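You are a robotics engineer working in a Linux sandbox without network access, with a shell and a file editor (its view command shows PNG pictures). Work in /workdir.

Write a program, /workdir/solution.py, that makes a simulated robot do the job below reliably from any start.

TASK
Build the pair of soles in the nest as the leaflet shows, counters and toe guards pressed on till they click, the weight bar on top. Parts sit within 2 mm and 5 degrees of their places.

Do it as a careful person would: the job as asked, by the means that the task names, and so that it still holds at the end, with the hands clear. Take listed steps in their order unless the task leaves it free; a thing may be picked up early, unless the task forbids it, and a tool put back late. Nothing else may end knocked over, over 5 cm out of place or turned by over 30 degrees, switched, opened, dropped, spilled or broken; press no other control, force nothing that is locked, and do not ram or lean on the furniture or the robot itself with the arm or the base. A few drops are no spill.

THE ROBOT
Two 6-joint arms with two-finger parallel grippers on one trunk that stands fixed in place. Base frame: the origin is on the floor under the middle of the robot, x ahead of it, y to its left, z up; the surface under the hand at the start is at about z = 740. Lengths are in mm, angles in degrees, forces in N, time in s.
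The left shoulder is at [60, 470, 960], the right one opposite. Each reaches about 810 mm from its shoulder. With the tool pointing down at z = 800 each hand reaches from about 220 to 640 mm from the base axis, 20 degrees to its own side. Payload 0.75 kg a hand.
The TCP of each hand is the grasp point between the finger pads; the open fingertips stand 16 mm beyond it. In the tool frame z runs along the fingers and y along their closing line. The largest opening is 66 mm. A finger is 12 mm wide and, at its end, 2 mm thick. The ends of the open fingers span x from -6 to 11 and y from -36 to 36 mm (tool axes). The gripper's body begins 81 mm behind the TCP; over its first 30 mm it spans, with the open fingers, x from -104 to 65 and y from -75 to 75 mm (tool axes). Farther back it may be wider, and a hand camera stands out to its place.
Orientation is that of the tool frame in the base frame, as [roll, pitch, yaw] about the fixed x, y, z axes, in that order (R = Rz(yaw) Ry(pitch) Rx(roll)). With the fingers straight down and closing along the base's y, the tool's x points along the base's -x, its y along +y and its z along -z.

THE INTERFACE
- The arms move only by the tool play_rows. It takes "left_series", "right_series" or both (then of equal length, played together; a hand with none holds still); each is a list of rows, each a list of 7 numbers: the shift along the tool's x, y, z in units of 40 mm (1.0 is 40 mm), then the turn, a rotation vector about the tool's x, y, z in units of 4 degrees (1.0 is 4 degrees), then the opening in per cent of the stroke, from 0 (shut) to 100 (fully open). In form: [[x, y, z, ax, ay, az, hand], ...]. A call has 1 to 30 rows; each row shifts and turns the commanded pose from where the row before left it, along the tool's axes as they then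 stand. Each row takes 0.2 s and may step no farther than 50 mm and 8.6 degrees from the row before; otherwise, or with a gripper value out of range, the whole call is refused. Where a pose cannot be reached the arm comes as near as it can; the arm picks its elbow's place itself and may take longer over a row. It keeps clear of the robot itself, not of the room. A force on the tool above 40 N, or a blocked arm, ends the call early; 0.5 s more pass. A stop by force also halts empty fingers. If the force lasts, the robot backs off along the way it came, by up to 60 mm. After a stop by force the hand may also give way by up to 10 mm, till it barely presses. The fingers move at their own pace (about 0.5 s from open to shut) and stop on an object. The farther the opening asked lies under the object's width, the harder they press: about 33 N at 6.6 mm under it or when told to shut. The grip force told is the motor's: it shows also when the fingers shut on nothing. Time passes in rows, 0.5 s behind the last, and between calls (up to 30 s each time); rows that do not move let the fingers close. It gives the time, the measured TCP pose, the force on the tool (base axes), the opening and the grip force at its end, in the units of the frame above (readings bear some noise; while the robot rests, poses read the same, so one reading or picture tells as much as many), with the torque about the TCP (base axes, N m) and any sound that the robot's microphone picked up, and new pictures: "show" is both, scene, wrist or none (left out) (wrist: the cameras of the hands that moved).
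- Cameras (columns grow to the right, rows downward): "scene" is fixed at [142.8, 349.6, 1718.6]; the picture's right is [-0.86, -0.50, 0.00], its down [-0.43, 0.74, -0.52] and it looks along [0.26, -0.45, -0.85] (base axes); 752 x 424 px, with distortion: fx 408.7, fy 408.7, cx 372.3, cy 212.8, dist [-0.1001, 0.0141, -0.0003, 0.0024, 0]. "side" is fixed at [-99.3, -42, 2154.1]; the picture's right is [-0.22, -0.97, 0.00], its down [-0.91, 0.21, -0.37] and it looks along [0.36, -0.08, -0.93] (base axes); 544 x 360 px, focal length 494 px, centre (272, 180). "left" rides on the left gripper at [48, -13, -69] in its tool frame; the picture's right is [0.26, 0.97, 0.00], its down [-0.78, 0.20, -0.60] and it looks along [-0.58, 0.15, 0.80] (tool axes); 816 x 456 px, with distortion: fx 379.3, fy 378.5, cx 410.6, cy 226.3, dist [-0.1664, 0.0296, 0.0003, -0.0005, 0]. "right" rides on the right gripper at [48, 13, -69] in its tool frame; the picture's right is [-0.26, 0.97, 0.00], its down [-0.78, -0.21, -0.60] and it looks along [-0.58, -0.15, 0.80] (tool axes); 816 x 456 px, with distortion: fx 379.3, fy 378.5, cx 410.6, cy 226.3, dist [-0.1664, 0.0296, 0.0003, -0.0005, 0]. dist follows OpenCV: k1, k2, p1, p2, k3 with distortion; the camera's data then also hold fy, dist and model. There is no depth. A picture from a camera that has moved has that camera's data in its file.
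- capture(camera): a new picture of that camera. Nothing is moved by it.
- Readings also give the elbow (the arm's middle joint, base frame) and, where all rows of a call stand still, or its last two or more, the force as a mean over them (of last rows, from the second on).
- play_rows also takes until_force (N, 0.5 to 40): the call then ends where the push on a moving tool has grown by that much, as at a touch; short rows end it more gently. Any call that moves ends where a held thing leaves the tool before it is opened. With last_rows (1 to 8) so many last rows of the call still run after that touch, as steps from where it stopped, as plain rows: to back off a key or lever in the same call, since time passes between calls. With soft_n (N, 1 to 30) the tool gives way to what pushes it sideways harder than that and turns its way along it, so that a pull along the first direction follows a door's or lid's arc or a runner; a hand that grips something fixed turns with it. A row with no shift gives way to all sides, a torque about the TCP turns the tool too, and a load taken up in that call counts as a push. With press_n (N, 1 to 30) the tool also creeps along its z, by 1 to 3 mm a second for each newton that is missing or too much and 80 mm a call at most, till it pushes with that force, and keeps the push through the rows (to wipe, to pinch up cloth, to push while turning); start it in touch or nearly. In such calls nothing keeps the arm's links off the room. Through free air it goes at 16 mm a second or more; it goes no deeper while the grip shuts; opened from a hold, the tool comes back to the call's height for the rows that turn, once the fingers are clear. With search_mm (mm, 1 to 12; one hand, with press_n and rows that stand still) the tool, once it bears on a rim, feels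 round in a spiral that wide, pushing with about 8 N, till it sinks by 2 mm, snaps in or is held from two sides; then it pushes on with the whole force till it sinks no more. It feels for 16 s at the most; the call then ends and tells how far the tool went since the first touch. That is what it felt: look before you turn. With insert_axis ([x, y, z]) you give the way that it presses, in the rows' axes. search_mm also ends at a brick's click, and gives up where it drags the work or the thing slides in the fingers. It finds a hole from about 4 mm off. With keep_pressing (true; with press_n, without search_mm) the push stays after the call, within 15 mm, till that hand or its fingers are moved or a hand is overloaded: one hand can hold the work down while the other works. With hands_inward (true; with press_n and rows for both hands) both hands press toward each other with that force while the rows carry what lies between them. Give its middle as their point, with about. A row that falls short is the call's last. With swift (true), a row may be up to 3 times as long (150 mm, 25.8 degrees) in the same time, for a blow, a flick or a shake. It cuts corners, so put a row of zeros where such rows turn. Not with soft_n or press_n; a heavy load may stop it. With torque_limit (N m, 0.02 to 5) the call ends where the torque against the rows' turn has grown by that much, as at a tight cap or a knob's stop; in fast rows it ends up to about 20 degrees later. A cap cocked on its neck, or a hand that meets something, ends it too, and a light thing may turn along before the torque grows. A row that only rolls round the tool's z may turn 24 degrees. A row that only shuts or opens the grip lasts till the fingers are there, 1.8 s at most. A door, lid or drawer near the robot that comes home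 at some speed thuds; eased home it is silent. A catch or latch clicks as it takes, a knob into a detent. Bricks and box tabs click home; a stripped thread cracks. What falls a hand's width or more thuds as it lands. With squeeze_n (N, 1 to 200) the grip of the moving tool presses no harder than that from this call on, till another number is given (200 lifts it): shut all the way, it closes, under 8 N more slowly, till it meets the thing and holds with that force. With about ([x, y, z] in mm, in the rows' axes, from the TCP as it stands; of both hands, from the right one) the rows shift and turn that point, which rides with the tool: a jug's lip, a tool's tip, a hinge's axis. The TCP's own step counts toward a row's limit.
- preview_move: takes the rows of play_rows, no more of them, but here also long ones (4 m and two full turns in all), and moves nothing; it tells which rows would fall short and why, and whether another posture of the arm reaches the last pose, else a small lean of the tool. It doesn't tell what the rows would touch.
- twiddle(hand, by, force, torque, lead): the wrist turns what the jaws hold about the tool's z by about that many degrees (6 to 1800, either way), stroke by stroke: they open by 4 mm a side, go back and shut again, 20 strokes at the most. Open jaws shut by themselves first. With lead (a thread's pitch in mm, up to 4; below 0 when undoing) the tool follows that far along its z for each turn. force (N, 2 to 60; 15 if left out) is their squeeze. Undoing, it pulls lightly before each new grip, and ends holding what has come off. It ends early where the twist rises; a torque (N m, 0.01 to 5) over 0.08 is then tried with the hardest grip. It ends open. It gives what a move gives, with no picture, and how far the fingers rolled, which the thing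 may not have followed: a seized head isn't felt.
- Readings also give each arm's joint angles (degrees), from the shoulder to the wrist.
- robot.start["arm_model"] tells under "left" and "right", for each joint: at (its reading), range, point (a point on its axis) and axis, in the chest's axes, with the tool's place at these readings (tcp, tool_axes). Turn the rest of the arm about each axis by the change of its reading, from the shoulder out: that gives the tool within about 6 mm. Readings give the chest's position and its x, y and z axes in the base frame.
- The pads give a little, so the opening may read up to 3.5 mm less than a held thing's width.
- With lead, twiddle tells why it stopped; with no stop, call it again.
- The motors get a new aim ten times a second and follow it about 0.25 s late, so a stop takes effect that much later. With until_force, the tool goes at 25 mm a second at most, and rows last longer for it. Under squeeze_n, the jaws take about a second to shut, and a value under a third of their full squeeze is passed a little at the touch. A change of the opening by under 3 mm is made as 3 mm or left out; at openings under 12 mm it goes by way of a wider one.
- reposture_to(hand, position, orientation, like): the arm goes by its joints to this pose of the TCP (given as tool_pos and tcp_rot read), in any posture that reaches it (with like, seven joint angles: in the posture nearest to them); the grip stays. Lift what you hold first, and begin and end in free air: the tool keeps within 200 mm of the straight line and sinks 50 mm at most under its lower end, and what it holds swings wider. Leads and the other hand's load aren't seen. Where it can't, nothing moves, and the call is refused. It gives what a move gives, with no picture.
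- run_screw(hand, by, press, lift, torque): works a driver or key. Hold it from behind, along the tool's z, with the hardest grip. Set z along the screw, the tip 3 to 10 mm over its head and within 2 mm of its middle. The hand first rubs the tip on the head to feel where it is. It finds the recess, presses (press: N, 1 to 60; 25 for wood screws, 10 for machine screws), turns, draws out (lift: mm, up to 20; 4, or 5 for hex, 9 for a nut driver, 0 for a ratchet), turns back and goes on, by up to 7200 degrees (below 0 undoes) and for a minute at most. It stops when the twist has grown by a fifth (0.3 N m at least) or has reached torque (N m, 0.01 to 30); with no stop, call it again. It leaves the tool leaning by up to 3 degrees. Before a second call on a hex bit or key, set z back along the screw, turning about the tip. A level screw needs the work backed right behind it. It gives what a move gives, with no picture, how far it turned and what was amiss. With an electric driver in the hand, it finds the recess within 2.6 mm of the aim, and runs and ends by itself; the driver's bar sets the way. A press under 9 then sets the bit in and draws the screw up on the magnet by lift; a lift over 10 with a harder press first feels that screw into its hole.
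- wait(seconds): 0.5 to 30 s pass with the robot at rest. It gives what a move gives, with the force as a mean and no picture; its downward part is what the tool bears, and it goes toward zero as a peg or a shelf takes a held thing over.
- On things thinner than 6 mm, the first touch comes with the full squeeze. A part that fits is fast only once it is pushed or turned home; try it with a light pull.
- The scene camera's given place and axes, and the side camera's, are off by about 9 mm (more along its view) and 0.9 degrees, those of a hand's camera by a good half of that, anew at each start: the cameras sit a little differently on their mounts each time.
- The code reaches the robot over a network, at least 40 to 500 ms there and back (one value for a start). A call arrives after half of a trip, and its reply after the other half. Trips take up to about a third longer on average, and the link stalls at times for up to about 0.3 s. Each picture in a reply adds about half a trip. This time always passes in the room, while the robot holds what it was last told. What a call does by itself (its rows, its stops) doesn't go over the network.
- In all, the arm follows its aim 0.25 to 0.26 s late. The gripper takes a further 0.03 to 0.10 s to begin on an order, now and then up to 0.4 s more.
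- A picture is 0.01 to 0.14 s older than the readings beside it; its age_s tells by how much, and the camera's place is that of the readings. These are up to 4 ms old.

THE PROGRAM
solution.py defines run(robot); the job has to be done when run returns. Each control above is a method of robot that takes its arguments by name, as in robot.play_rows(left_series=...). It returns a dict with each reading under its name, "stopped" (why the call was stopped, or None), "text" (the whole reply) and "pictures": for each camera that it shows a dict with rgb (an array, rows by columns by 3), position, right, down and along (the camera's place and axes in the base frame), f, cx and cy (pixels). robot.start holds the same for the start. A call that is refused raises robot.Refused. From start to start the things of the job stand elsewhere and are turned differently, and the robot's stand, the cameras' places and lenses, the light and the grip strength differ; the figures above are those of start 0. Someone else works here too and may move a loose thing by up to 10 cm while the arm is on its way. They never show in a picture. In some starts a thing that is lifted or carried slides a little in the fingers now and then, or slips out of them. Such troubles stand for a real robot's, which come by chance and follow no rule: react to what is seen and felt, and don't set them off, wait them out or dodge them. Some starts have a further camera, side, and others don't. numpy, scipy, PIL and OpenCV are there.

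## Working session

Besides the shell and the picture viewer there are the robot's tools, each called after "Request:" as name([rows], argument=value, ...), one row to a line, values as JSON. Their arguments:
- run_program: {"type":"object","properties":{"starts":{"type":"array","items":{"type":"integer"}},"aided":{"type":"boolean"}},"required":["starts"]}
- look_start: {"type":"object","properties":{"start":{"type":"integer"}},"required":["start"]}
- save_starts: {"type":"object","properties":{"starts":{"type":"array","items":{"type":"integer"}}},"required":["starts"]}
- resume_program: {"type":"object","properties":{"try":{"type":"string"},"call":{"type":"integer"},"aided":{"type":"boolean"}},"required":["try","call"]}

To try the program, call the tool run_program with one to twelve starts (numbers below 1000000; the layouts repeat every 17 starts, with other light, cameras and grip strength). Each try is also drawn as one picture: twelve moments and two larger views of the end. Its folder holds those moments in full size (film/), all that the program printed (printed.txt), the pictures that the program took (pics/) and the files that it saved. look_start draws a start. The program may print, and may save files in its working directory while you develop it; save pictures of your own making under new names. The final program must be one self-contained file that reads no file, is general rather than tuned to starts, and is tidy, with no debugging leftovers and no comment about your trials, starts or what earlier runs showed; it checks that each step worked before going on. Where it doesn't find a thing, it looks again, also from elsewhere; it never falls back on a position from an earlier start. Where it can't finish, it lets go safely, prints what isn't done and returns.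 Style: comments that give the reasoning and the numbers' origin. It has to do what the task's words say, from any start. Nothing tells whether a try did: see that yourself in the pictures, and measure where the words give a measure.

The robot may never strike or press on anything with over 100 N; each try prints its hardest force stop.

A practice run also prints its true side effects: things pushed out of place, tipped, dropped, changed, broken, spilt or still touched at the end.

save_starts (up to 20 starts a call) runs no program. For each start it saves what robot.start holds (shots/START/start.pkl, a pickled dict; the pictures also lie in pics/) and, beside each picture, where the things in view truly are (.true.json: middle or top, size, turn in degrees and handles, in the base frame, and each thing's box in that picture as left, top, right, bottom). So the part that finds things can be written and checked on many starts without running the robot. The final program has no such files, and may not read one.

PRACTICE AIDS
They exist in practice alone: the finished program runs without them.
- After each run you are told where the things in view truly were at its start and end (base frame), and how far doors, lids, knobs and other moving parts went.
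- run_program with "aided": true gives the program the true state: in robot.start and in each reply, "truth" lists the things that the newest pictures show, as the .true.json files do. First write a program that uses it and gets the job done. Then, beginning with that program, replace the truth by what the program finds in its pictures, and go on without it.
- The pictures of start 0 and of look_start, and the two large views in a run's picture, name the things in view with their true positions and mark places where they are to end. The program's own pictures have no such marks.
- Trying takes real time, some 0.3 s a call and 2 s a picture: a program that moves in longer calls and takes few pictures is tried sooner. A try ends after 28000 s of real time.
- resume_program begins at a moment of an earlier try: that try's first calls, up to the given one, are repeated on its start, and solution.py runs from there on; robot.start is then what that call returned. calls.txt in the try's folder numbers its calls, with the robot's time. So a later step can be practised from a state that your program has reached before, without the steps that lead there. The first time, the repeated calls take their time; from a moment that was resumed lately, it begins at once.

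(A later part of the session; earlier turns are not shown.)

```bash
cd /workdir; ls; wc -l src/*.py; cat src/a_geom.py src/b_shapes.py
```

```text
base.py
build.py
pics
runs
shots
solution.py
src
start0
tmp
   83 src/a_geom.py
  134 src/b_shapes.py
  279 src/c_picture.py
   95 src/d_kin.py
  141 src/e_map.py
  140 src/f_arm.py
  125 src/g_find.py
   98 src/h_room.py
  234 src/i_bench.py
 1329 total
import itertools

import cv2
import numpy as np
from scipy.interpolate import CubicSpline
from scipy.spatial import cKDTree

# ---------------------------------------------------------------- geometry
# Poses are 4x4 matrices in mm. A twist is (shift, rotation vector in radians).

DEG = np.pi / 180
TABLE = 740.0
SIDES = {'left': 1, 'right': -1}  # sign of y on that side


def frame(turn=np.eye(3), at=(0, 0, 0)):
    pose = np.eye(4)
    pose[:3, :3], pose[:3, 3] = turn, at
    return pose


def rotation(vector):
    return cv2.Rodrigues(np.array(vector, float))[0]


def shift(x=0.0, y=0.0, z=0.0):
    return frame(at=(x, y, z))


def flat(x, y, z, yaw=0.0):
    return frame(rotation([0, 0, yaw]), (x, y, z))


def from_twist(twist):
    return frame(rotation(twist[3:]), twist[:3])


def to_twist(pose):
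    turn = pose[:3, :3]
    sine = (turn - turn.T)[[2, 0, 1], [1, 2, 0]] / 2
    if np.trace(turn) > 2.9999:  # Rodrigues rounds tiny angles to zero
        return np.r_[pose[:3, 3], sine]
    return np.r_[pose[:3, 3], cv2.Rodrigues(turn.copy())[0].ravel()]


def inverse(pose):
    return frame(pose[:3, :3].T, -pose[:3, :3].T @ pose[:3, 3])


def apply(pose, points):
    return np.asarray(points, float) @ pose[:3, :3].T + pose[:3, 3]


def adjoint(pose):
    """Carries a twist from the pose's own axes into its parent's."""
    turn = pose[:3, :3]
    return np.block([[turn, np.cross(pose[:3, 3], turn.T).T], [np.zeros((3, 3)), turn]])


def yaw_of(pose):
    return np.arctan2(pose[1, 0], pose[0, 0])


def tilt_of(pose):
    return np.arccos(min(1.0, abs(pose[2, 2])))


def wrap(angle, period=2 * np.pi):
    return (angle + period / 2) % period - period / 2


def norm(vectors):
    return np.linalg.norm(vectors, axis=-1)


def lift(points, z):
    return np.c_[points, np.broadcast_to(z, len(points))]


def spread(shift_mm, turn_deg):
    """Standard deviations of a twist."""
    return np.r_[np.broadcast_to(shift_mm, 3), np.broadcast_to(turn_deg, 3) * DEG]


# ---------------------------------------------------------------- shapes
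# All sizes are measured on the parts from hand-camera pictures. A part's frame has its origin
# in the underside, x toward the toe. Soles are given for the right foot; the left is mirrored.

LAST = np.array([  # outline of the midsole, anticlockwise from the heel
    (-95.6, 1.1), (-93.0, -12.5), (-82.2, -21.2), (-68.5, -24.1), (-54.4, -24.4),
    (-40.3, -24.3), (-26.3, -24.2), (-12.2, -24.9), (1.8, -26.4), (15.7, -28.7), (29.4, -32.0),
    (43.3, -34.2), (57.3, -33.4), (70.8, -29.3), (82.7, -22.0), (91.4, -11.0), (95.5, 2.4),
    (92.5, 15.9), (82.3, 25.4), (69.4, 31.0), (55.6, 33.7), (41.6, 33.8), (27.9, 30.8),
    (14.7, 25.7), (1.8, 20.2), (-12.0, 17.6), (-26.1, 17.7), (-39.9, 20.3), (-53.6, 23.7),
    (-67.6, 25.0), (-81.4, 22.8), (-92.6, 14.6)])
LAST_SPLINE = CubicSpline(np.arange(33), np.vstack([LAST, LAST[:1]]), bc_type='periodic')
POCKET_Y, PIN_Y, PIN_HEIGHT = 50.4, 112.0, 47.5
POCKET_FLOOR, POCKET_DEPTH, OUTSOLE_FLOOR = TABLE + 8.2, 3.6, 4.0
RECESS = {'heel cushion': (-68.3, 0.7), 'shank': (-13.4, -3.5),
          'ball pad': (50.5, 16.3), 'side pad': (41.4, -15.6)}
# Walls: x of their origin on the sole, their ends along the spline, their heights end to end.
WALLS = {'heel counter': (-70, (-5.01, 3.77), (15.1, 23.9, 30.25, 34.05, 32.0, 24.85, 15.2)),
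         'toe guard': (80, (12.29, 19.25), (13.0, 17.2, 19.8, 21.1, 20.2, 17.05, 13.1))}


def last(offset, foot='right', at=np.arange(128) / 4):
    """The midsole's outline grown by offset, at the given places along the spline."""
    along = LAST_SPLINE(at, 1)
    outward = along[:, ::-1] * [1, -1] / norm(along)[:, None]
    return (LAST_SPLINE(at) + outward * np.reshape(offset, (-1, 1))) * [1, -SIDES[foot]]


def oval(a, b, count=40):
    angle = np.linspace(0, 2 * np.pi, count, endpoint=False)
    return np.c_[a * np.cos(angle), b * np.sin(angle)]


def box(a, b, corner, step):
    """A rectangle of half sizes a, b with round corners and a point about every step mm."""
    centres = np.array([(1, 1), (-1, 1), (-1, -1), (1, -1), (1, 1)]) * [a - corner, b - corner]
    points = []
    for k in range(4):
        angle = (k + np.arange(4) / 3) * np.pi / 2
        arc = corner * np.c_[np.cos(angle), np.sin(angle)]
        count = int(norm(centres[k + 1] - centres[k]) / step) + 2
        points += [centres[k] + arc, np.linspace(*centres[k:k + 2], count)[1:-1] + arc[-1]]
    return np.vstack(points)


class Shape:
    """What is needed to draw a thing, to find its edges and to keep the hand off it.

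    slices: level cuts (height, contours, whether it is the top face).
    ribs: rows of cross-sections; the outermost point of each lies on the silhouette.
    rims: the edges of the top face.
    """

    def __init__(self, look, slices, ribs, rims=()):
        self.look, self.slices, self.ribs = look, slices, ribs
        self.cloud = np.vstack([lift(c, z) for z, contours, _ in slices for c in contours])
        self.height = self.cloud[:, 2].max()
        self.radius = norm(self.cloud[:, :2]).max()
        self.outline = lift(slices[0][1][0], 0)
        self.by_rims = len(rims) > 0
        rows = [rim[:, None] for rim in rims] or ribs
        most = max(row.shape[1] for row in rows)
        rows = [row[:, np.arange(most) % row.shape[1]] for row in rows]
        self.edge = np.concatenate(rows)
        along = np.concatenate([np.gradient(row, axis=0, edge_order=2) for row in rows])
        self.along = along / norm(along)[..., None]


def slab(look, outline, height, holes=(), floor=-1.0, by_rims=False):
    """An upright prism with holes that reach down to floor, or right through."""
    levels = np.linspace(0, height, int(height / 1.6) + 2)
    slices = [(z, [outline, *(holes if z > floor else ())], z == height) for z in levels]
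    ribs = [np.stack([lift(c, 0), lift(c, height)], 1) for c in slices[0][1]]
    return Shape(look, slices, ribs, [lift(c, height) for c in (outline, *holes) if by_rims])


def midsole(foot):
    cuts = {'heel cushion': oval(15.6, 15.6), 'shank': box(26.7, 7.75, 3.5, 3),
            'ball pad': oval(18.6, 11.15), 'side pad': oval(11.15, 11.15)}
    holes = [(cuts[kind] + RECESS[kind]) * [1, -SIDES[foot]] for kind in cuts]
    return slab('white', last(0, foot), 14, holes, 6, by_rims=True)


def wall_point(kind, foot, along, across, z):
    """Points of a wall, from 0 to 1 along it and across it; z is a function of its height there."""
    origin, ends, heights = WALLS[kind]
    height = CubicSpline(np.linspace(0, 1, len(heights)), heights)(along)
    return lift(last(1.2 + 3.4 * across, foot, np.interp(along, (0, 1), ends)) - [origin, 0],
                z(height))


def wall(kind, foot):
    """A heel counter or toe guard: 3.4 mm thick, round on top, 1.2 mm clear of the midsole.

    The inner face mirrors the table, so its lower edge can't be seen and is left out.
    """
    along = np.linspace(0, 1, 41)
    section = [(0, 1), (0.22, 0.25), (0.5, 0), (0.78, 0.25), (1, 1), (1, np.inf)]
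    ribs = [np.stack([wall_point(kind, foot, along, across, lambda h: np.maximum(h - down, 0))
                      for across, down in section], 1)]
    ribs += [np.stack([wall_point(kind, foot, np.full(6, end), across,
                                  lambda h: np.linspace(1.5, h[0] - 2, 6)) for across in (0, 1)], 1)
             for end in (0, 1)]
    inner, top, outer = ribs[0][:, 0, :2], ribs[0][:, 2, 2], ribs[0][:, 4, :2]
    slices = [(z, [np.vstack([inner[top >= z], outer[top >= z][::-1]])], False)
              for z in np.linspace(0, top.max() - 0.4, int(top.max() / 1.2))]
    return Shape('blue', slices, ribs)


def nest():
    pockets = [last(5.7, foot) + [0, POCKET_Y * y] for foot, y in SIDES.items()]
    plate = slab('plate', box(115, 129, 0.5, 8), POCKET_DEPTH, pockets)
    pins = [(z, [oval(3.5, 3.5, 10) + [0, y]], False)
            for y in (PIN_Y, -PIN_Y) for z in np.linspace(POCKET_DEPTH + 2, PIN_HEIGHT, 15)]
    return Shape('plate', plate.slices + pins, plate.ribs)


SHAPES = {
    'nest': nest(),
    'weight bar': slab('steel', box(11, 125, 0.5, 5), 12,
                       [oval(4.7, 4.7, 20) + [0, y] for y in (PIN_Y, -PIN_Y)], by_rims=True),
    'shank': slab('black', box(26, 7, 3, 2), 4),
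    'heel cushion': slab('orange', oval(15, 15), 8),
    'ball pad': slab('red', oval(18, 10.5), 8),
    'side pad': slab('yellow', oval(10.5, 10.5), 8),
}
for _foot in SIDES:
    SHAPES[_foot + ' outsole'] = slab('tan', last(4.6, _foot), 10, [last(0.7, _foot)],
                                      OUTSOLE_FLOOR)
    SHAPES[_foot + ' midsole'] = midsole(_foot)
    SHAPES[_foot + ' insole'] = slab('teal', last(-0.75, _foot), 4)

    SHAPES.update({f'{_foot} {kind}': wall(kind, _foot) for kind in WALLS})
```

```bash
cd /workdir; cat src/c_picture.py src/d_kin.py
```

```text
# ---------------------------------------------------------------- pictures

# Lens and nominal mount of the hand cameras, from the robot's data sheet.
LENS = np.array([[379.3, 0, 410.6], [0, 378.5, 226.3], [0, 0, 1]])
DISTORTION = np.array([-0.1664, 0.0296, 0.0003, -0.0005])
COLUMNS, ROWS = 816, 456

# Colours as (log red/green, log blue/green), with the grey table at zero.
CHROMA = {'tan': (0.41, -0.65), 'teal': (-0.5, -0.04), 'blue': (-0.21, 0.55),
          'orange': (0.70, -0.98), 'red': (1.14, -0.07), 'yellow': (0.21, -1.33)}
FINGER = 255  # the fingers' label in a drawing


def nominal_mount(side):
    y = SIDES[side]
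    axes = np.array([[0.256 * y, -0.7758, -0.5766], [0.9667, 0.2053 * y, 0.1528 * y],
                     [0, -0.5966, 0.8025]])
    return frame(rotation(cv2.Rodrigues(axes)[0]), (47.8, -12.7 * y, -69.0))


def project(points):
    """Camera coordinates to pixels. Points far outside the view are held at its border."""
    depth = np.maximum(points[..., 2], 5)
    x, y = np.clip(points[..., 0] / depth, -2, 2), np.clip(points[..., 1] / depth, -1.3, 1.3)
    k1, k2, p1, p2 = DISTORTION
    r2 = x * x + y * y
    gain = 1 + k1 * r2 + k2 * r2 * r2
    u = x * gain + 2 * p1 * x * y + p2 * (r2 + 2 * x * x)
    v = y * gain + 2 * p2 * x * y + p1 * (r2 + 2 * y * y)
    return np.stack([u, v], -1) * np.diag(LENS)[:2] + LENS[:2, 2]


def onto_level(camera, pixels, z):
    """Where the rays of these pixels meet the level z."""
    plain = cv2.undistortPointsIter(np.array(pixels, float).reshape(-1, 1, 2), LENS, DISTORTION,
                                    None, None, (3, 30, 1e-7)).reshape(-1, 2)
    rays = lift(plain, 1) @ camera[:3, :3].T
    return camera[:3, 3] + rays * ((z - camera[2, 3]) / np.minimum(rays[:, 2:], -0.02))


def in_view(pixels, margin=4):
    return ((pixels > margin) & (pixels < [COLUMNS - margin, ROWS - margin])).all(-1)


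def at_pixels(image, pixels):
    index = np.clip(np.rint(pixels).astype(int), 0, [COLUMNS - 1, ROWS - 1])
    return image[index[..., 1], index[..., 0]]


def chroma_of(rgb):
    log = np.log(rgb + 6)  # the offset quiets the noise of dark pixels
    return log[..., ::2] - log[..., 1:2]


def likeness(rgb, look):
    """From 0 to 1, how near the colours are to a coloured look."""
    return np.clip(1.5 - 1.6 * norm(chroma_of(rgb) - CHROMA[look]) / norm(CHROMA[look]), 0, 1)


def colour_of(look):
    red, blue = np.exp(CHROMA.get(look, (0, 0)))
    return np.array([red, 1, blue]) / norm([red, 1, blue])


def finger_corners(opening, back):
    """Corners (finger, corner, back, xyz) of the tapered fingers, back mm behind their tips."""
    back = np.asarray(back, float)
    inner, outer = opening / 2 - 0.1 + 0.1 * back, opening / 2 + 2.15 + 0.43 * back
    far, near = -1.2 - 0.362 * back, 8.6 + 0.203 * back
    return np.array([[np.c_[x, s * y, 16 - back] for x, y in
                      ((far, inner), (near, inner), (near, outer), (far, outer))] for s in (-1, 1)])


def profiles(image, pixels, normals, reach):
    """The image across each edge point, at half pixels."""
    steps = np.arange(-2 * reach, 2 * reach + 1) / 2
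    grid = (pixels[:, None] + normals[:, None] * steps[:, None]).astype('f4')
    return steps, cv2.remap(image, grid[..., 0], grid[..., 1], cv2.INTER_LINEAR,
                            borderMode=cv2.BORDER_REPLICATE)


def best_steps(steps, rgb, weights, gate):
    """The place and strength of the likeliest edge in each profile, near ones preferred.

    An edge is a fall of the colours weighted by weights; gate says how likely it is the right one.
    """
    steps, falls = steps[6:-6], (rgb[:, 5:-7] - rgb[:, 7:-5]) * weights
    slope, row, top = np.maximum(falls.sum(2), 0), np.arange(len(rgb)), len(steps) - 2
    k = (np.sqrt(slope) * gate * np.exp(-0.4 * (steps / steps[-1]) ** 2)).argmax(1).clip(1, top)
    for _ in range(3):
        k = np.clip(k + (slope[row, k + 1] > slope[row, k]) - (slope[row, k - 1] > slope[row, k]),
                    1, top)
    a, b, c = slope[row, k - 1], slope[row, k], slope[row, k + 1]
    peak = np.clip((a - c) / np.minimum(a - 2 * b + c, -1e-9), -1, 1) / 4
    # The lens blurs light, not grey values, so the bright side bleeds over by up to a pixel.
    ratio = np.log((rgb[row, k + 11] + 6) / (rgb[row, k + 1] + 6)).clip(-1.6, 1.6)
    bleed = 0.55 * np.average(ratio, 1, abs(falls[row, k]) + 1e-6)
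    return steps[k] + peak + bleed, b * gate[row, k] * (b >= np.maximum(a, c))


def edge_weights(look, behind):
    """Weights of red, green and blue whose sum falls from a look to the one behind it."""
    if look in CHROMA:
        # Measured square to the background's colour, shadows on the background vanish.
        back = colour_of(behind if behind != look else 'table')
        own = colour_of(look) - back * (back @ colour_of(look))
        return 2 * own / norm(own)
    if look == 'black' and behind in CHROMA:
        return -edge_weights(behind, 'table')
    return np.full(3, 0.57 if look == 'white' else -0.57)


def edge_cues(rgb, look, backgrounds):
    """The weights and the gate that pick out a look's edges in profiles that run outward."""
    table = {behind: edge_weights(look, behind) for behind in set(backgrounds)}
    weights = np.array([table[behind] for behind in backgrounds])[:, None]
    if look in CHROMA:
        alike = likeness(rgb, look)
        return weights, np.clip(2 * (alike[:, :-12] - alike[:, 12:]) - 0.4, 0, 1)
    if look == 'steel':  # it may be brighter or darker than what is behind it
        weights = weights * np.sign((rgb[:, 7:-5] - rgb[:, 5:-7]).sum(2, keepdims=True))
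    return weights, np.clip(2 - norm(chroma_of(rgb[:, :-12])) / 0.2, 0, 1)


class Edges:
    """Points of a shape paired with the picture's edges."""

    def __init__(self, points, pixels, normals, expected, reach):
        self.points, self.pixels, self.normals, self.expected = points, pixels, normals, expected
        self.scale = max(reach / 4, 0.7)  # misses beyond this many pixels count less and less

    def misses(self, seen):
        """Pixels by which the model, at this pose in the camera's frame, lies off the edges."""
        return ((project(apply(seen, self.points)) - self.pixels) * self.normals).sum(1)

    def hits(self, seen):
        """The number of points found where the model has them, to a pixel or a third of a mm."""
        close = np.maximum(1, LENS[0, 0] / 3 / norm(apply(seen, self.points)))
        miss = self.misses(seen)
        rim = np.clip(np.median(np.r_[miss, 0]), -0.6, 0.6)  # from the camera's own blur
        return int((abs(miss - rim) < close).sum())

    def evidence(self, seen):
        """Normal equations for a twist of the thing."""
        miss, scale = self.misses(seen), self.scale
        slope = np.stack([(self.misses(seen @ shift(*step)) - miss) * 100
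                          for step in np.eye(3) / 100], 1)
        # Blur and shadow make a thing look a little larger or smaller. That unknown rim of about
        # 0.4 px is solved for and dropped, lest it be taken for a change of distance.
        rows = np.c_[slope, np.cross(self.points, slope), np.ones(len(miss))]
        # Neighbouring points err alike, so many of them tell little more than a few dozen.
        weight = 1 / (1 + (miss / scale) ** 2) / (0.25 * scale ** 2 * (1 + len(miss) / 40))
        full, pull = rows.T @ (rows * weight[:, None]), rows.T @ (miss * weight)
        link = full[:6, 6] / (full[6, 6] + 1 / 0.4 ** 2)
        return full[:6, :6] - np.outer(link, full[6, :6]), pull[:6] - link * pull[6]


def white_balance(images):
    """The gains that turn the commonest colour, the table's, to grey."""
    pixels = np.vstack([rgb[::4, ::4].reshape(-1, 3) for rgb in images]).astype('f4')
    pixels = pixels[(pixels.min(1) > 50) & (pixels.max(1) < 240)]
    chroma = np.log(pixels[:, ::2] / pixels[:, 1:2])
    common = np.median(chroma, 0)
    for radius in (0.2, 0.1, 0.05, 0.05):
        common = np.median(chroma[norm(chroma - common) < radius], 0)
    return np.exp([-common[0], 0, -common[1]]).astype('f4')


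def find_mount(side, opening, images):
    """The camera's place on the hand, from the outline of the open fingers.

    In the median of several pictures the room blurs away and the fingers stay sharp.
    """
    image = cv2.GaussianBlur(np.median(images, 0).astype('f4'), (0, 0), 0.7)
    lines, outward = [], []
    for sign, finger in zip((-1, 1), finger_corners(opening, np.linspace(0, 36, 19))):
        lines += [finger[0, 1:], finger[2, 1:], np.linspace(*finger[:2, 0], 10)[1:-1]]
        outward += [(-1, 0, 0)] * 18 + [(1, sign, 0)] * 18 + [(0, 0, 1)] * 8
    points, along = np.vstack(lines), np.vstack([np.gradient(line, axis=0) for line in lines])

    def outline(seen):
        pixels = project(apply(seen, points))
        normals = (project(apply(seen, points + along / 100)) - pixels)[:, ::-1] * [1, -1]
        out = project(apply(seen, points + np.divide(outward, 100))) - pixels
        return pixels, normals * (np.sign((normals * out).sum(1)) / norm(normals))[:, None]

    nominal = inverse(nominal_mount(side))
    grid = np.mgrid[-12:13, -12:13, -26:27:2].reshape(3, -1).T  # some 4 times the mounts' scatter
    pixels, normals = project(apply(nominal, points) + grid[:, None]), outline(nominal)[1]
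    log = np.log(image.mean(2) + 10)
    contrast = at_pixels(log, pixels + 5 * normals) - at_pixels(log, pixels - 5 * normals)
    seen = shift(*grid[contrast.clip(-0.5, 0.8).sum(1).argmax()]) @ nominal
    prior = np.diag(spread(8, 0.35) ** -2)
    for reach in (12, 8, 5, 3, 3):
        pixels, normals = outline(seen)
        place, strength = best_steps(*profiles(image, pixels, normals, reach + 3), -0.57,
                                     np.ones((len(points), 4 * reach + 1)))
        found = (strength > 6) & in_view(pixels)
        edges = Edges(points[found], (pixels + normals * place[:, None])[found], normals[found],
                      len(points), reach)
        for _ in range(3):
            weight, pull = edges.evidence(seen)
            pull = pull + prior @ to_twist(inverse(nominal) @ seen)
            seen = seen @ from_twist(-np.linalg.solve(weight + prior, pull))
    return inverse(seen)


class Picture:
    """A hand camera's picture with the arm's readings at that moment."""

    def __init__(self, arm, rgb, joints, opening):
        self.side, self.mount, self.joints, self.opening = arm.side, arm.mount, joints, opening
        self.wobble, self.found, self.ignored = np.zeros(6), {}, set()
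        self.fingers = np.zeros((ROWS, COLUMNS), 'u1')
        for corners in finger_corners(self.opening, np.arange(0, 66, 4)):
            pixels = project(apply(inverse(self.mount), corners)).astype('i4')
            for k in range(pixels.shape[1] - 1):
                cv2.fillConvexPoly(self.fingers, cv2.convexHull(pixels[:, k:k + 2].reshape(-1, 2)),
                                   FINGER)
        self.fingers = cv2.dilate(self.fingers, np.ones((5, 5)))
        self.blind = self.fingers.copy()  # where it is no use searching for parts
        self.image = cv2.GaussianBlur((rgb * arm.balance).astype('f4'), (0, 0), 0.7)

    def table_grey(self):
        pixels = self.image[::8, ::8][self.fingers[::8, ::8] == 0]
        return np.percentile(np.r_[pixels[norm(chroma_of(pixels)) < 0.08, 1], 140], 65)

    def draw(self, camera, scene):
        """Labels of the scene's (thing, pose) pairs: twice their number from 1, plus 1 on top faces.

        The camera looks down, so painting the slices from low to high hides what is behind.
        """
        cuts = []
        for number, (thing, pose) in enumerate(scene, 1):
            seen = inverse(camera) @ pose
            pixels = project(apply(seen, thing.shape.cloud))
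            if not in_view(pixels, -10).any() or seen[2, 3] < -thing.shape.radius:
                continue
            pixels, first = np.rint(pixels * 8).astype('i4'), 0
            for z, contours, top in thing.shape.slices:
                ends = first + np.cumsum([0] + [len(c) for c in contours])
                cuts.append((pose[2, 3] + z, 2 * number + int(top),
                             [pixels[a:b] for a, b in zip(ends, ends[1:])]))
                first = ends[-1]
        labels = np.zeros((ROWS, COLUMNS), 'u1')
        for _, label, polygons in sorted(cuts, key=lambda cut: cut[0]):
            cv2.fillPoly(labels, polygons, label, shift=3)
        return labels | self.fingers

    def edges(self, camera, scene, labels, index, reach):
        """Looks for one thing's visible edges within reach pixels of where the scene has them."""
        shape, seen, number = scene[index][0].shape, inverse(camera) @ scene[index][1], index + 1
        points = apply(seen, shape.edge)
        pixels = project(points)
        along = project(points + shape.along @ seen[:3, :3].T / 100) - pixels
        normals = along[..., ::-1] * [1, -1] / (norm(along)[..., None] + 1e-12)
        sides = [at_pixels(labels, pixels + normals * step) for step in (-1.9, 1.9)]
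        own = [(s == 2 * number + 1) if shape.by_rims else (s // 2 == number) for s in sides]
        normals *= (own[0] * 1 - own[1])[..., None]
        beyond = np.einsum('nkc,nkjc->nkj', normals, pixels[:, None] - pixels[:, :, None]).max(2)
        inside, outside = (at_pixels(labels, pixels + normals * step) for step in (-3.5, 3.5))
        # Far or grazing views of an edge, and edges next to a finger, are left out.
        keep = ((own[0] != own[1]) & (beyond < 0.05) & in_view(pixels) & (norm(points) < 520)
                & (-points @ camera[2, :3] > 0.42 * norm(points))
                & (inside != FINGER) & (outside != FINGER))
        looks = np.array(['table'] + [thing.shape.look for thing, _ in scene] + [''] * FINGER)
        if shape.look == 'black':  # its top is the plate's grey; only its sides stand out there
            keep &= (looks[outside // 2] != 'plate') | (shape.edge[..., 2] == 0)
        keep &= keep.cumsum(1) <= 1 + (shape.edge.shape[1] > 2)
        if not keep.any():
            return Edges(np.zeros((0, 3)), np.zeros((0, 2)), np.zeros((0, 2)), 0, reach)
        pixels, normals = pixels[keep], normals[keep]
        steps, rgb = profiles(self.image, pixels, normals, reach + 3)
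        place, strength = best_steps(steps, rgb, *edge_cues(rgb, shape.look, looks[outside[keep] // 2]))
        pixels = pixels + normals * place[:, None]
        found = (strength > 4) & (at_pixels(self.fingers, pixels) == 0)
        return Edges(shape.edge[keep][found], pixels[found], normals[found], len(found), reach)


# ---------------------------------------------------------------- kinematics

def read_pose(reply, side):
    roll, pitch, yaw = np.radians(reply[side + '_tcp_rot'])
    turn = rotation([0, 0, yaw]) @ rotation([0, pitch, 0]) @ rotation([roll, 0, 0])
    return frame(turn, reply[side + '_tool_pos'])


def about_y(angle):
    c, s = np.cos(angle), np.sin(angle)
    return np.array([[c, 0, s], [0, 1, 0], [-s, 0, c]])


def about_z(angle):
    c, s = np.cos(angle), np.sin(angle)
    return np.array([[c, -s, 0], [s, c, 0], [0, 0, 1]])


class Linkage:
    """An arm as its motors read it: waist, shoulder, elbow and a wrist of three meeting axes."""

    def __init__(self, start, side):
        model = start['arm_model'][side]
        points = np.array(model['point'])
        upper = points[3] - points[1]
        self.shoulder = points[1] + start['chest position']
        self.upper, self.fore = norm(upper), norm(points[5] - points[3])
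        self.hand = norm(model['tcp'] - points[5])
        # The upper arm is cranked, and leans by that much where the shoulder reads zero.
        rise = points[5] - points[3]
        self.crank = (np.arccos(rise[2] / self.fore) - np.arccos(upper @ rise / self.upper / self.fore)
                      - model['at'][1] * DEG)
        self.low, self.high = np.radians(model['range'])[[0, 1, 3, 4, 5, 6]].T

    def elbow_and_wrist(self, q):
        waist = about_z(q[0])
        elbow = self.shoulder + self.upper * waist @ about_y(q[1] + self.crank)[:, 2]
        return elbow, elbow + self.fore * waist @ about_y(q[1] + q[2])[:, 2]

    def pose(self, q):
        turn = about_z(q[0]) @ about_y(q[1] + q[2]) @ about_z(q[3]) @ about_y(q[4]) @ about_z(q[5])
        return frame(turn, self.elbow_and_wrist(q)[1] + self.hand * turn[:, 2])

    def solve(self, pose):
        """The joints for a pose, with the elbow up and the wrist bent down; None out of reach."""
        x, y, z = pose[:3, 3] - self.hand * pose[:3, 2] - self.shoulder
        cosine = (x * x + y * y + z * z - self.upper ** 2 - self.fore ** 2) / (
            2 * self.upper * self.fore)
        if abs(cosine) > 1:
            return None
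        bend = np.arccos(cosine)
        rise = np.arctan2(np.hypot(x, y), z) - np.arctan2(self.fore * np.sin(bend),
                                                          self.upper + self.fore * cosine)
        waist = np.arctan2(y, x)
        rest = (about_z(waist) @ about_y(rise + bend)).T @ pose[:3, :3]
        return np.array([waist, rise - self.crank, bend + self.crank,
                         np.arctan2(rest[1, 2], rest[0, 2]), np.arccos(np.clip(rest[2, 2], -1, 1)),
                         np.arctan2(rest[2, 1], -rest[2, 0])])


class Calibration:
    """How the true hand differs from the readings: a twist of the arm's base, zero errors of
    joints 2 to 5, and a twist of the hand. Those of joints 1 and 6 are part of the twists."""

    SPREAD = np.r_[spread((8, 8, 3), (0.4, 0.4, 1.5)), np.array([0.5, 0.5, 3, 2]) * DEG,
                   spread((0.7, 0.7, 1), (0.25, 0.25, 4))]

    def __init__(self, linkage):
        self.linkage, self.value, self.prior = linkage, np.zeros(16), np.zeros(16)

    def parts(self, value):
        shoulder = self.linkage.shoulder
        return (shift(*shoulder) @ from_twist(value[:6]) @ shift(*-shoulder),
                np.r_[0, value[6:10], 0], from_twist(value[10:]))

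    def hand(self, joints, change=0.0):
        base, zero, tool = self.parts(self.value + change)
        return base @ self.linkage.pose(joints + zero) @ tool

    def joints(self, hand):
        base, zero, tool = self.parts(self.value)
        joints = self.linkage.solve(inverse(base) @ hand @ inverse(tool))
        return None if joints is None else wrap(joints - zero)

    def slopes(self, joints):
        back = inverse(self.hand(joints))
        return np.array([to_twist(back @ self.hand(joints, d)) for d in np.eye(16) / 1e4]).T * 1e4

    def offset(self):
        return self.value - self.prior

    def correct(self, step):
        self.value = self.value + step
```

```bash
cd /workdir; cat src/e_map.py src/f_arm.py
```

```text
# ---------------------------------------------------------------- the map

class Thing:
    """A thing and its estimated pose: value is in the room, or in the hand while it is held."""

    def __init__(self, name, pose=np.eye(4)):
        self.name, self.shape = name, SHAPES[name]
        self.kind = name.removeprefix('left ').removeprefix('right ')
        self.foot = name.split()[0] if name != self.kind else None
        self.value = self.prior = pose
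        self.holder = None  # the arm that holds it

    @property
    def pose(self):
        return self.holder.hand @ self.value if self.holder else self.value

    def offset(self):
        return to_twist(inverse(self.prior) @ self.value)

    def correct(self, step):
        self.value = self.value @ from_twist(step)


class Map:
    """Both arms' calibrations and all things' poses, estimated together from picture edges.

    It is a Kalman filter whose update is iterated: fit() moves the values to suit some pictures
    and the priors, commit() makes the result the new priors.
    """

    WOBBLE = spread(0.3, 0.08)  # what the calibration leaves unexplained in a single picture

    def __init__(self, calibrations):
        self.calibrations, self.things, self.slots = calibrations, [], {}
        self.covariance = self.posterior = np.zeros((0, 0))
        for calibration in calibrations.values():
            self.reset(calibration, Calibration.SPREAD)

    def reset(self, node, deviation):
        """Forgets what is known of a node but its value, which is now known to this deviation."""
        if node not in self.slots:
            self.slots[node] = len(self.covariance) + np.arange(len(deviation))
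            self.covariance = np.pad(self.covariance, (0, len(deviation)))
        slot = self.slots[node]
        self.covariance[slot] = self.covariance[:, slot] = 0
        self.covariance[slot, slot] = deviation ** 2
        node.prior = node.value

    def loosen(self, node, deviation):
        self.covariance[self.slots[node], self.slots[node]] += deviation ** 2

    def put(self, thing, value, deviation, holder=None):
        if thing not in self.things:
            self.things.append(thing)
        thing.value, thing.holder = value, holder
        self.reset(thing, deviation)

    def forget(self, thing):
        thing.value, thing.holder = thing.pose, None
        if thing in self.things:
            self.things.remove(thing)
        self.reset(thing, spread(1, 1))

    def hand(self, picture):
        return self.calibrations[picture.side].hand(picture.joints) @ from_twist(picture.wobble)

    def camera(self, picture):
        return self.hand(picture) @ picture.mount

    def cameras(self, pictures):
        return [self.camera(picture) for picture in pictures]

    def seen(self, picture, thing):
        """The thing's pose in the camera's frame."""
        if thing.holder and thing.holder.side == picture.side:
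            return inverse(picture.mount) @ thing.value
        return inverse(self.camera(picture)) @ thing.pose

    def match(self, picture, reach, only=None):
        """Pairs things with edges. reach is in pixels, one number or a function of the thing."""
        camera = self.camera(picture)
        scene = [(thing, camera @ self.seen(picture, thing)) for thing in self.things]
        labels = picture.draw(camera, scene)
        for number, (thing, _) in enumerate(scene):
            if (only is None or thing in only) and thing not in picture.ignored:
                pixels = reach(thing) if callable(reach) else reach
                picture.found[thing] = picture.edges(camera, scene, labels, number, pixels)

    def step(self, pictures):
        """One Gauss-Newton step on all values and on each picture's wobble."""
        size = len(self.covariance)
        matrix = np.zeros((size + 6 * len(pictures),) * 2)
        matrix[:size, :size] = np.linalg.inv(self.covariance)
        offsets = np.concatenate([node.offset() for node in self.slots])
        vector = np.r_[matrix[:size, :size] @ offsets,
                       np.concatenate([p.wobble / self.WOBBLE ** 2 for p in pictures])]
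        for k, picture in enumerate(pictures):
            calibration, own = self.calibrations[picture.side], size + 6 * k + np.arange(6)
            matrix[own, own] += self.WOBBLE ** -2
            of_hand = np.c_[calibration.slopes(picture.joints), np.eye(6)]
            for thing, edges in picture.found.items():
                if len(edges.points) < 6 or thing in picture.ignored:
                    continue
                seen, slopes, slot = self.seen(picture, thing), np.eye(6), self.slots[thing]
                if not thing.holder:
                    slopes = np.c_[slopes, -adjoint(inverse(picture.mount @ seen)) @ of_hand]
                    slot = np.r_[slot, self.slots[calibration], own]
                weight, pull = edges.evidence(seen)
                matrix[np.ix_(slot, slot)] += slopes.T @ weight @ slopes
                vector[slot] += slopes.T @ pull
        posterior = np.linalg.inv(matrix)
        step = -posterior @ vector
        self.posterior = (posterior + posterior.T)[:size, :size] / 2
        for node, slot in self.slots.items():
            node.correct(step[slot])
        for picture, change in zip(pictures, step[size:].reshape(-1, 6)):
            picture.wobble = picture.wobble + change

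    def fit(self, pictures, reaches, only=None):
        for reach in reaches:
            for picture in pictures:
                self.match(picture, reach, only)
            self.step(pictures)
            self.step(pictures)

    def commit(self):
        self.covariance = self.posterior.copy()
        for node in self.slots:
            node.prior = node.value

    def revert(self, picture):
        picture.wobble = np.zeros(6)
        for node in self.slots:
            node.value = node.prior

    def support(self, pictures, thing):
        """How many of the thing's edge points the pictures confirm, and how many they should."""
        pairs = [(p.found[thing], self.seen(p, thing)) for p in pictures if thing in p.found]
        return sum(e.hits(seen) for e, seen in pairs), sum(e.expected for e, _ in pairs)


# ---------------------------------------------------------------- an arm

STROKE = 66.0
DOWN = np.diag([-1.0, 1, -1])


class Setback(Exception):
    """A step did not work out; the part is looked for and tried anew."""


def hand_pose(at, heading=0.0, pitch=0.0):
    """The hand with its fingers down, closing along a level line, and leaning about that line.

    At heading 0 the camera looks ahead, and a positive pitch points the fingers ahead too.
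    """
    return frame(about_z(heading) @ DOWN @ about_y(-pitch), at)


def heading_of(hand):
    return np.arctan2(-hand[0, 1], hand[1, 1])


def raised(pose, height):
    return shift(z=height) @ pose


class Arm:
    """Moves one arm through poses of the map, and takes its pictures.

    Friction leaves the joints short of their aim, by 2 degrees at the shoulder. The arm lands
    alike, to half a mm, only when it comes down, so every exact move ends with a descent. There the
    aim is set to the reading, and on the way up the shoulder is sent ahead by its lag.
    """

    def __init__(self, robot, side):
        self.robot, self.side, self.linkage = robot, side, Linkage(robot.start, side)
        self.calibration = Calibration(self.linkage)
        self.mount, self.balance = nominal_mount(side), np.ones(3, 'f4')
        self.grip = STROKE  # the opening last asked for
        self.read(robot.start)
        self.trust_reading()

    def read(self, reply):
        self.reading, self.reply = read_pose(reply, self.side), reply
        self.joints = self.linkage.solve(self.reading)
        self.opening, self.force = reply[self.side + '_width'], reply[self.side + '_force']

    def trust_reading(self):
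        self.aim, self.command = self.joints, self.reading

    @property
    def hand(self):
        return self.calibration.hand(self.joints)

    def bearing(self, hand):
        return np.arctan2(*(hand[:3, 3] - self.linkage.shoulder)[1::-1])

    def solve(self, hand, spare=8 * DEG):
        """The joints for a pose, or None unless each has some range to spare.

        A nearly straight elbow is avoided too, since the arm can't correct outward from there.
        """
        joints = self.calibration.joints(hand)
        if (joints is None or joints[2] - self.linkage.crank < 2.5 * spare
                or (joints < self.linkage.low + spare).any()
                or (joints > self.linkage.high - spare).any()):
            return None
        return joints

    def between(self, start, end, pace):
        """Poses along a straight line, at most pace mm and 6 degrees apart.

        The hand turns the way round that the wrist's range allows, and a held part stays level.
        """
        first, last_ = (self.bearing(p) + wrap(heading_of(p) - self.bearing(p)) for p in (start, end))
        lean = about_z(-first) @ start[:3, :3]
        change = to_twist(frame(lean.T @ about_z(-last_) @ end[:3, :3]))[3:]
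        way = end[:3, 3] - start[:3, 3]
        count = int(max(norm(way) / pace, np.hypot(last_ - first, norm(change)) / (6 * DEG))) + 1
        return [frame(about_z(first + t * (last_ - first)) @ lean @ rotation(t * change),
                      start[:3, 3] + t * way) for t in np.arange(1, count + 1) / count]

    def line(self, hands, pace=30):
        """Poses from the present aim through these ones."""
        corners = [self.calibration.hand(self.aim), *hands]
        return [pose for a, b in zip(corners, corners[1:]) for pose in self.between(a, b, pace)]

    def lag(self, joints):
        """How far the shoulder stays behind on the way up; it grows with the arm's leverage."""
        wrist = self.linkage.elbow_and_wrist(joints)[1] - self.linkage.shoulder
        return np.array([0, 1, 0, 0, 0, 0]) * np.interp(norm(wrist[:2]), (250, 600), (0.7, 1.8)) * DEG

    def play(self, travel=(), descent=(), grip=None, show=False, **options):
        """Plays the poses of travel and then those of descent. Gives the reason of a stop."""
        aims = [self.solve(hand, 0.0) for hand in (*travel, *descent)]
        if any(aim is None for aim in aims):
            raise Setback('a pose is out of reach')
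        self.grip = self.grip if grip is None else grip
        steps = []  # a row each, with the aim and the command at its end
        command = self.command
        for k, aim in enumerate(aims):
            goal = self.linkage.pose(aim - self.lag(aim) * (k < len(travel)))
            whole = to_twist(inverse(command) @ goal)
            for left in range(int(max(norm(whole[:3]) / 49, norm(whole[3:]) / (8.5 * DEG))) + 1, 0, -1):
                step = to_twist(inverse(command) @ goal) / left
                command = command @ from_twist(step)
                steps.append((step / spread(40, 4), aim, command))
        steps = steps or [(np.zeros(6), self.aim, command)]
        for first in range(0, len(steps), 30):
            rows = [[*map(float, step[0]), min(100.0, float(100 * self.grip / STROKE))]
                    for step in steps[first:first + 30]]
            pictured = {'show': 'wrist'} if show and first + 30 >= len(steps) else {}
            self.read(self.robot.play_rows(**{self.side + '_series': rows}, **pictured, **options))
            if self.reply['stopped']:
                self.trust_reading()
                return self.reply['stopped']
        _, self.aim, self.command = steps[-1]
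        return None

    def move(self, *hands, pace=30, grip=None):
        """Moves through free air."""
        stop = self.play(self.line(hands, pace), grip=grip)
        if stop:
            raise Setback(stop)

    def land(self, *hands, drop=20, pace=30, grip=None, show=False):
        """Moves through free air, and comes down on the last pose from drop mm above it."""
        descent = [raised(hands[-1], drop * share) for share in (0.8, 0.45, 0.15, 0, 0)]
        stop = self.play(self.line([*hands[:-1], raised(hands[-1], drop)], pace), descent, grip, show)
        if stop:
            raise Setback(stop)
        self.trust_reading()

    def snapshot(self):
        """The newest picture with the readings that go with it."""
        pictures = self.reply.get('pictures') or {}
        if self.side not in pictures:
            pictures = self.robot.capture(camera=self.side)['pictures']
        return pictures[self.side]['rgb'], self.joints, self.opening
```

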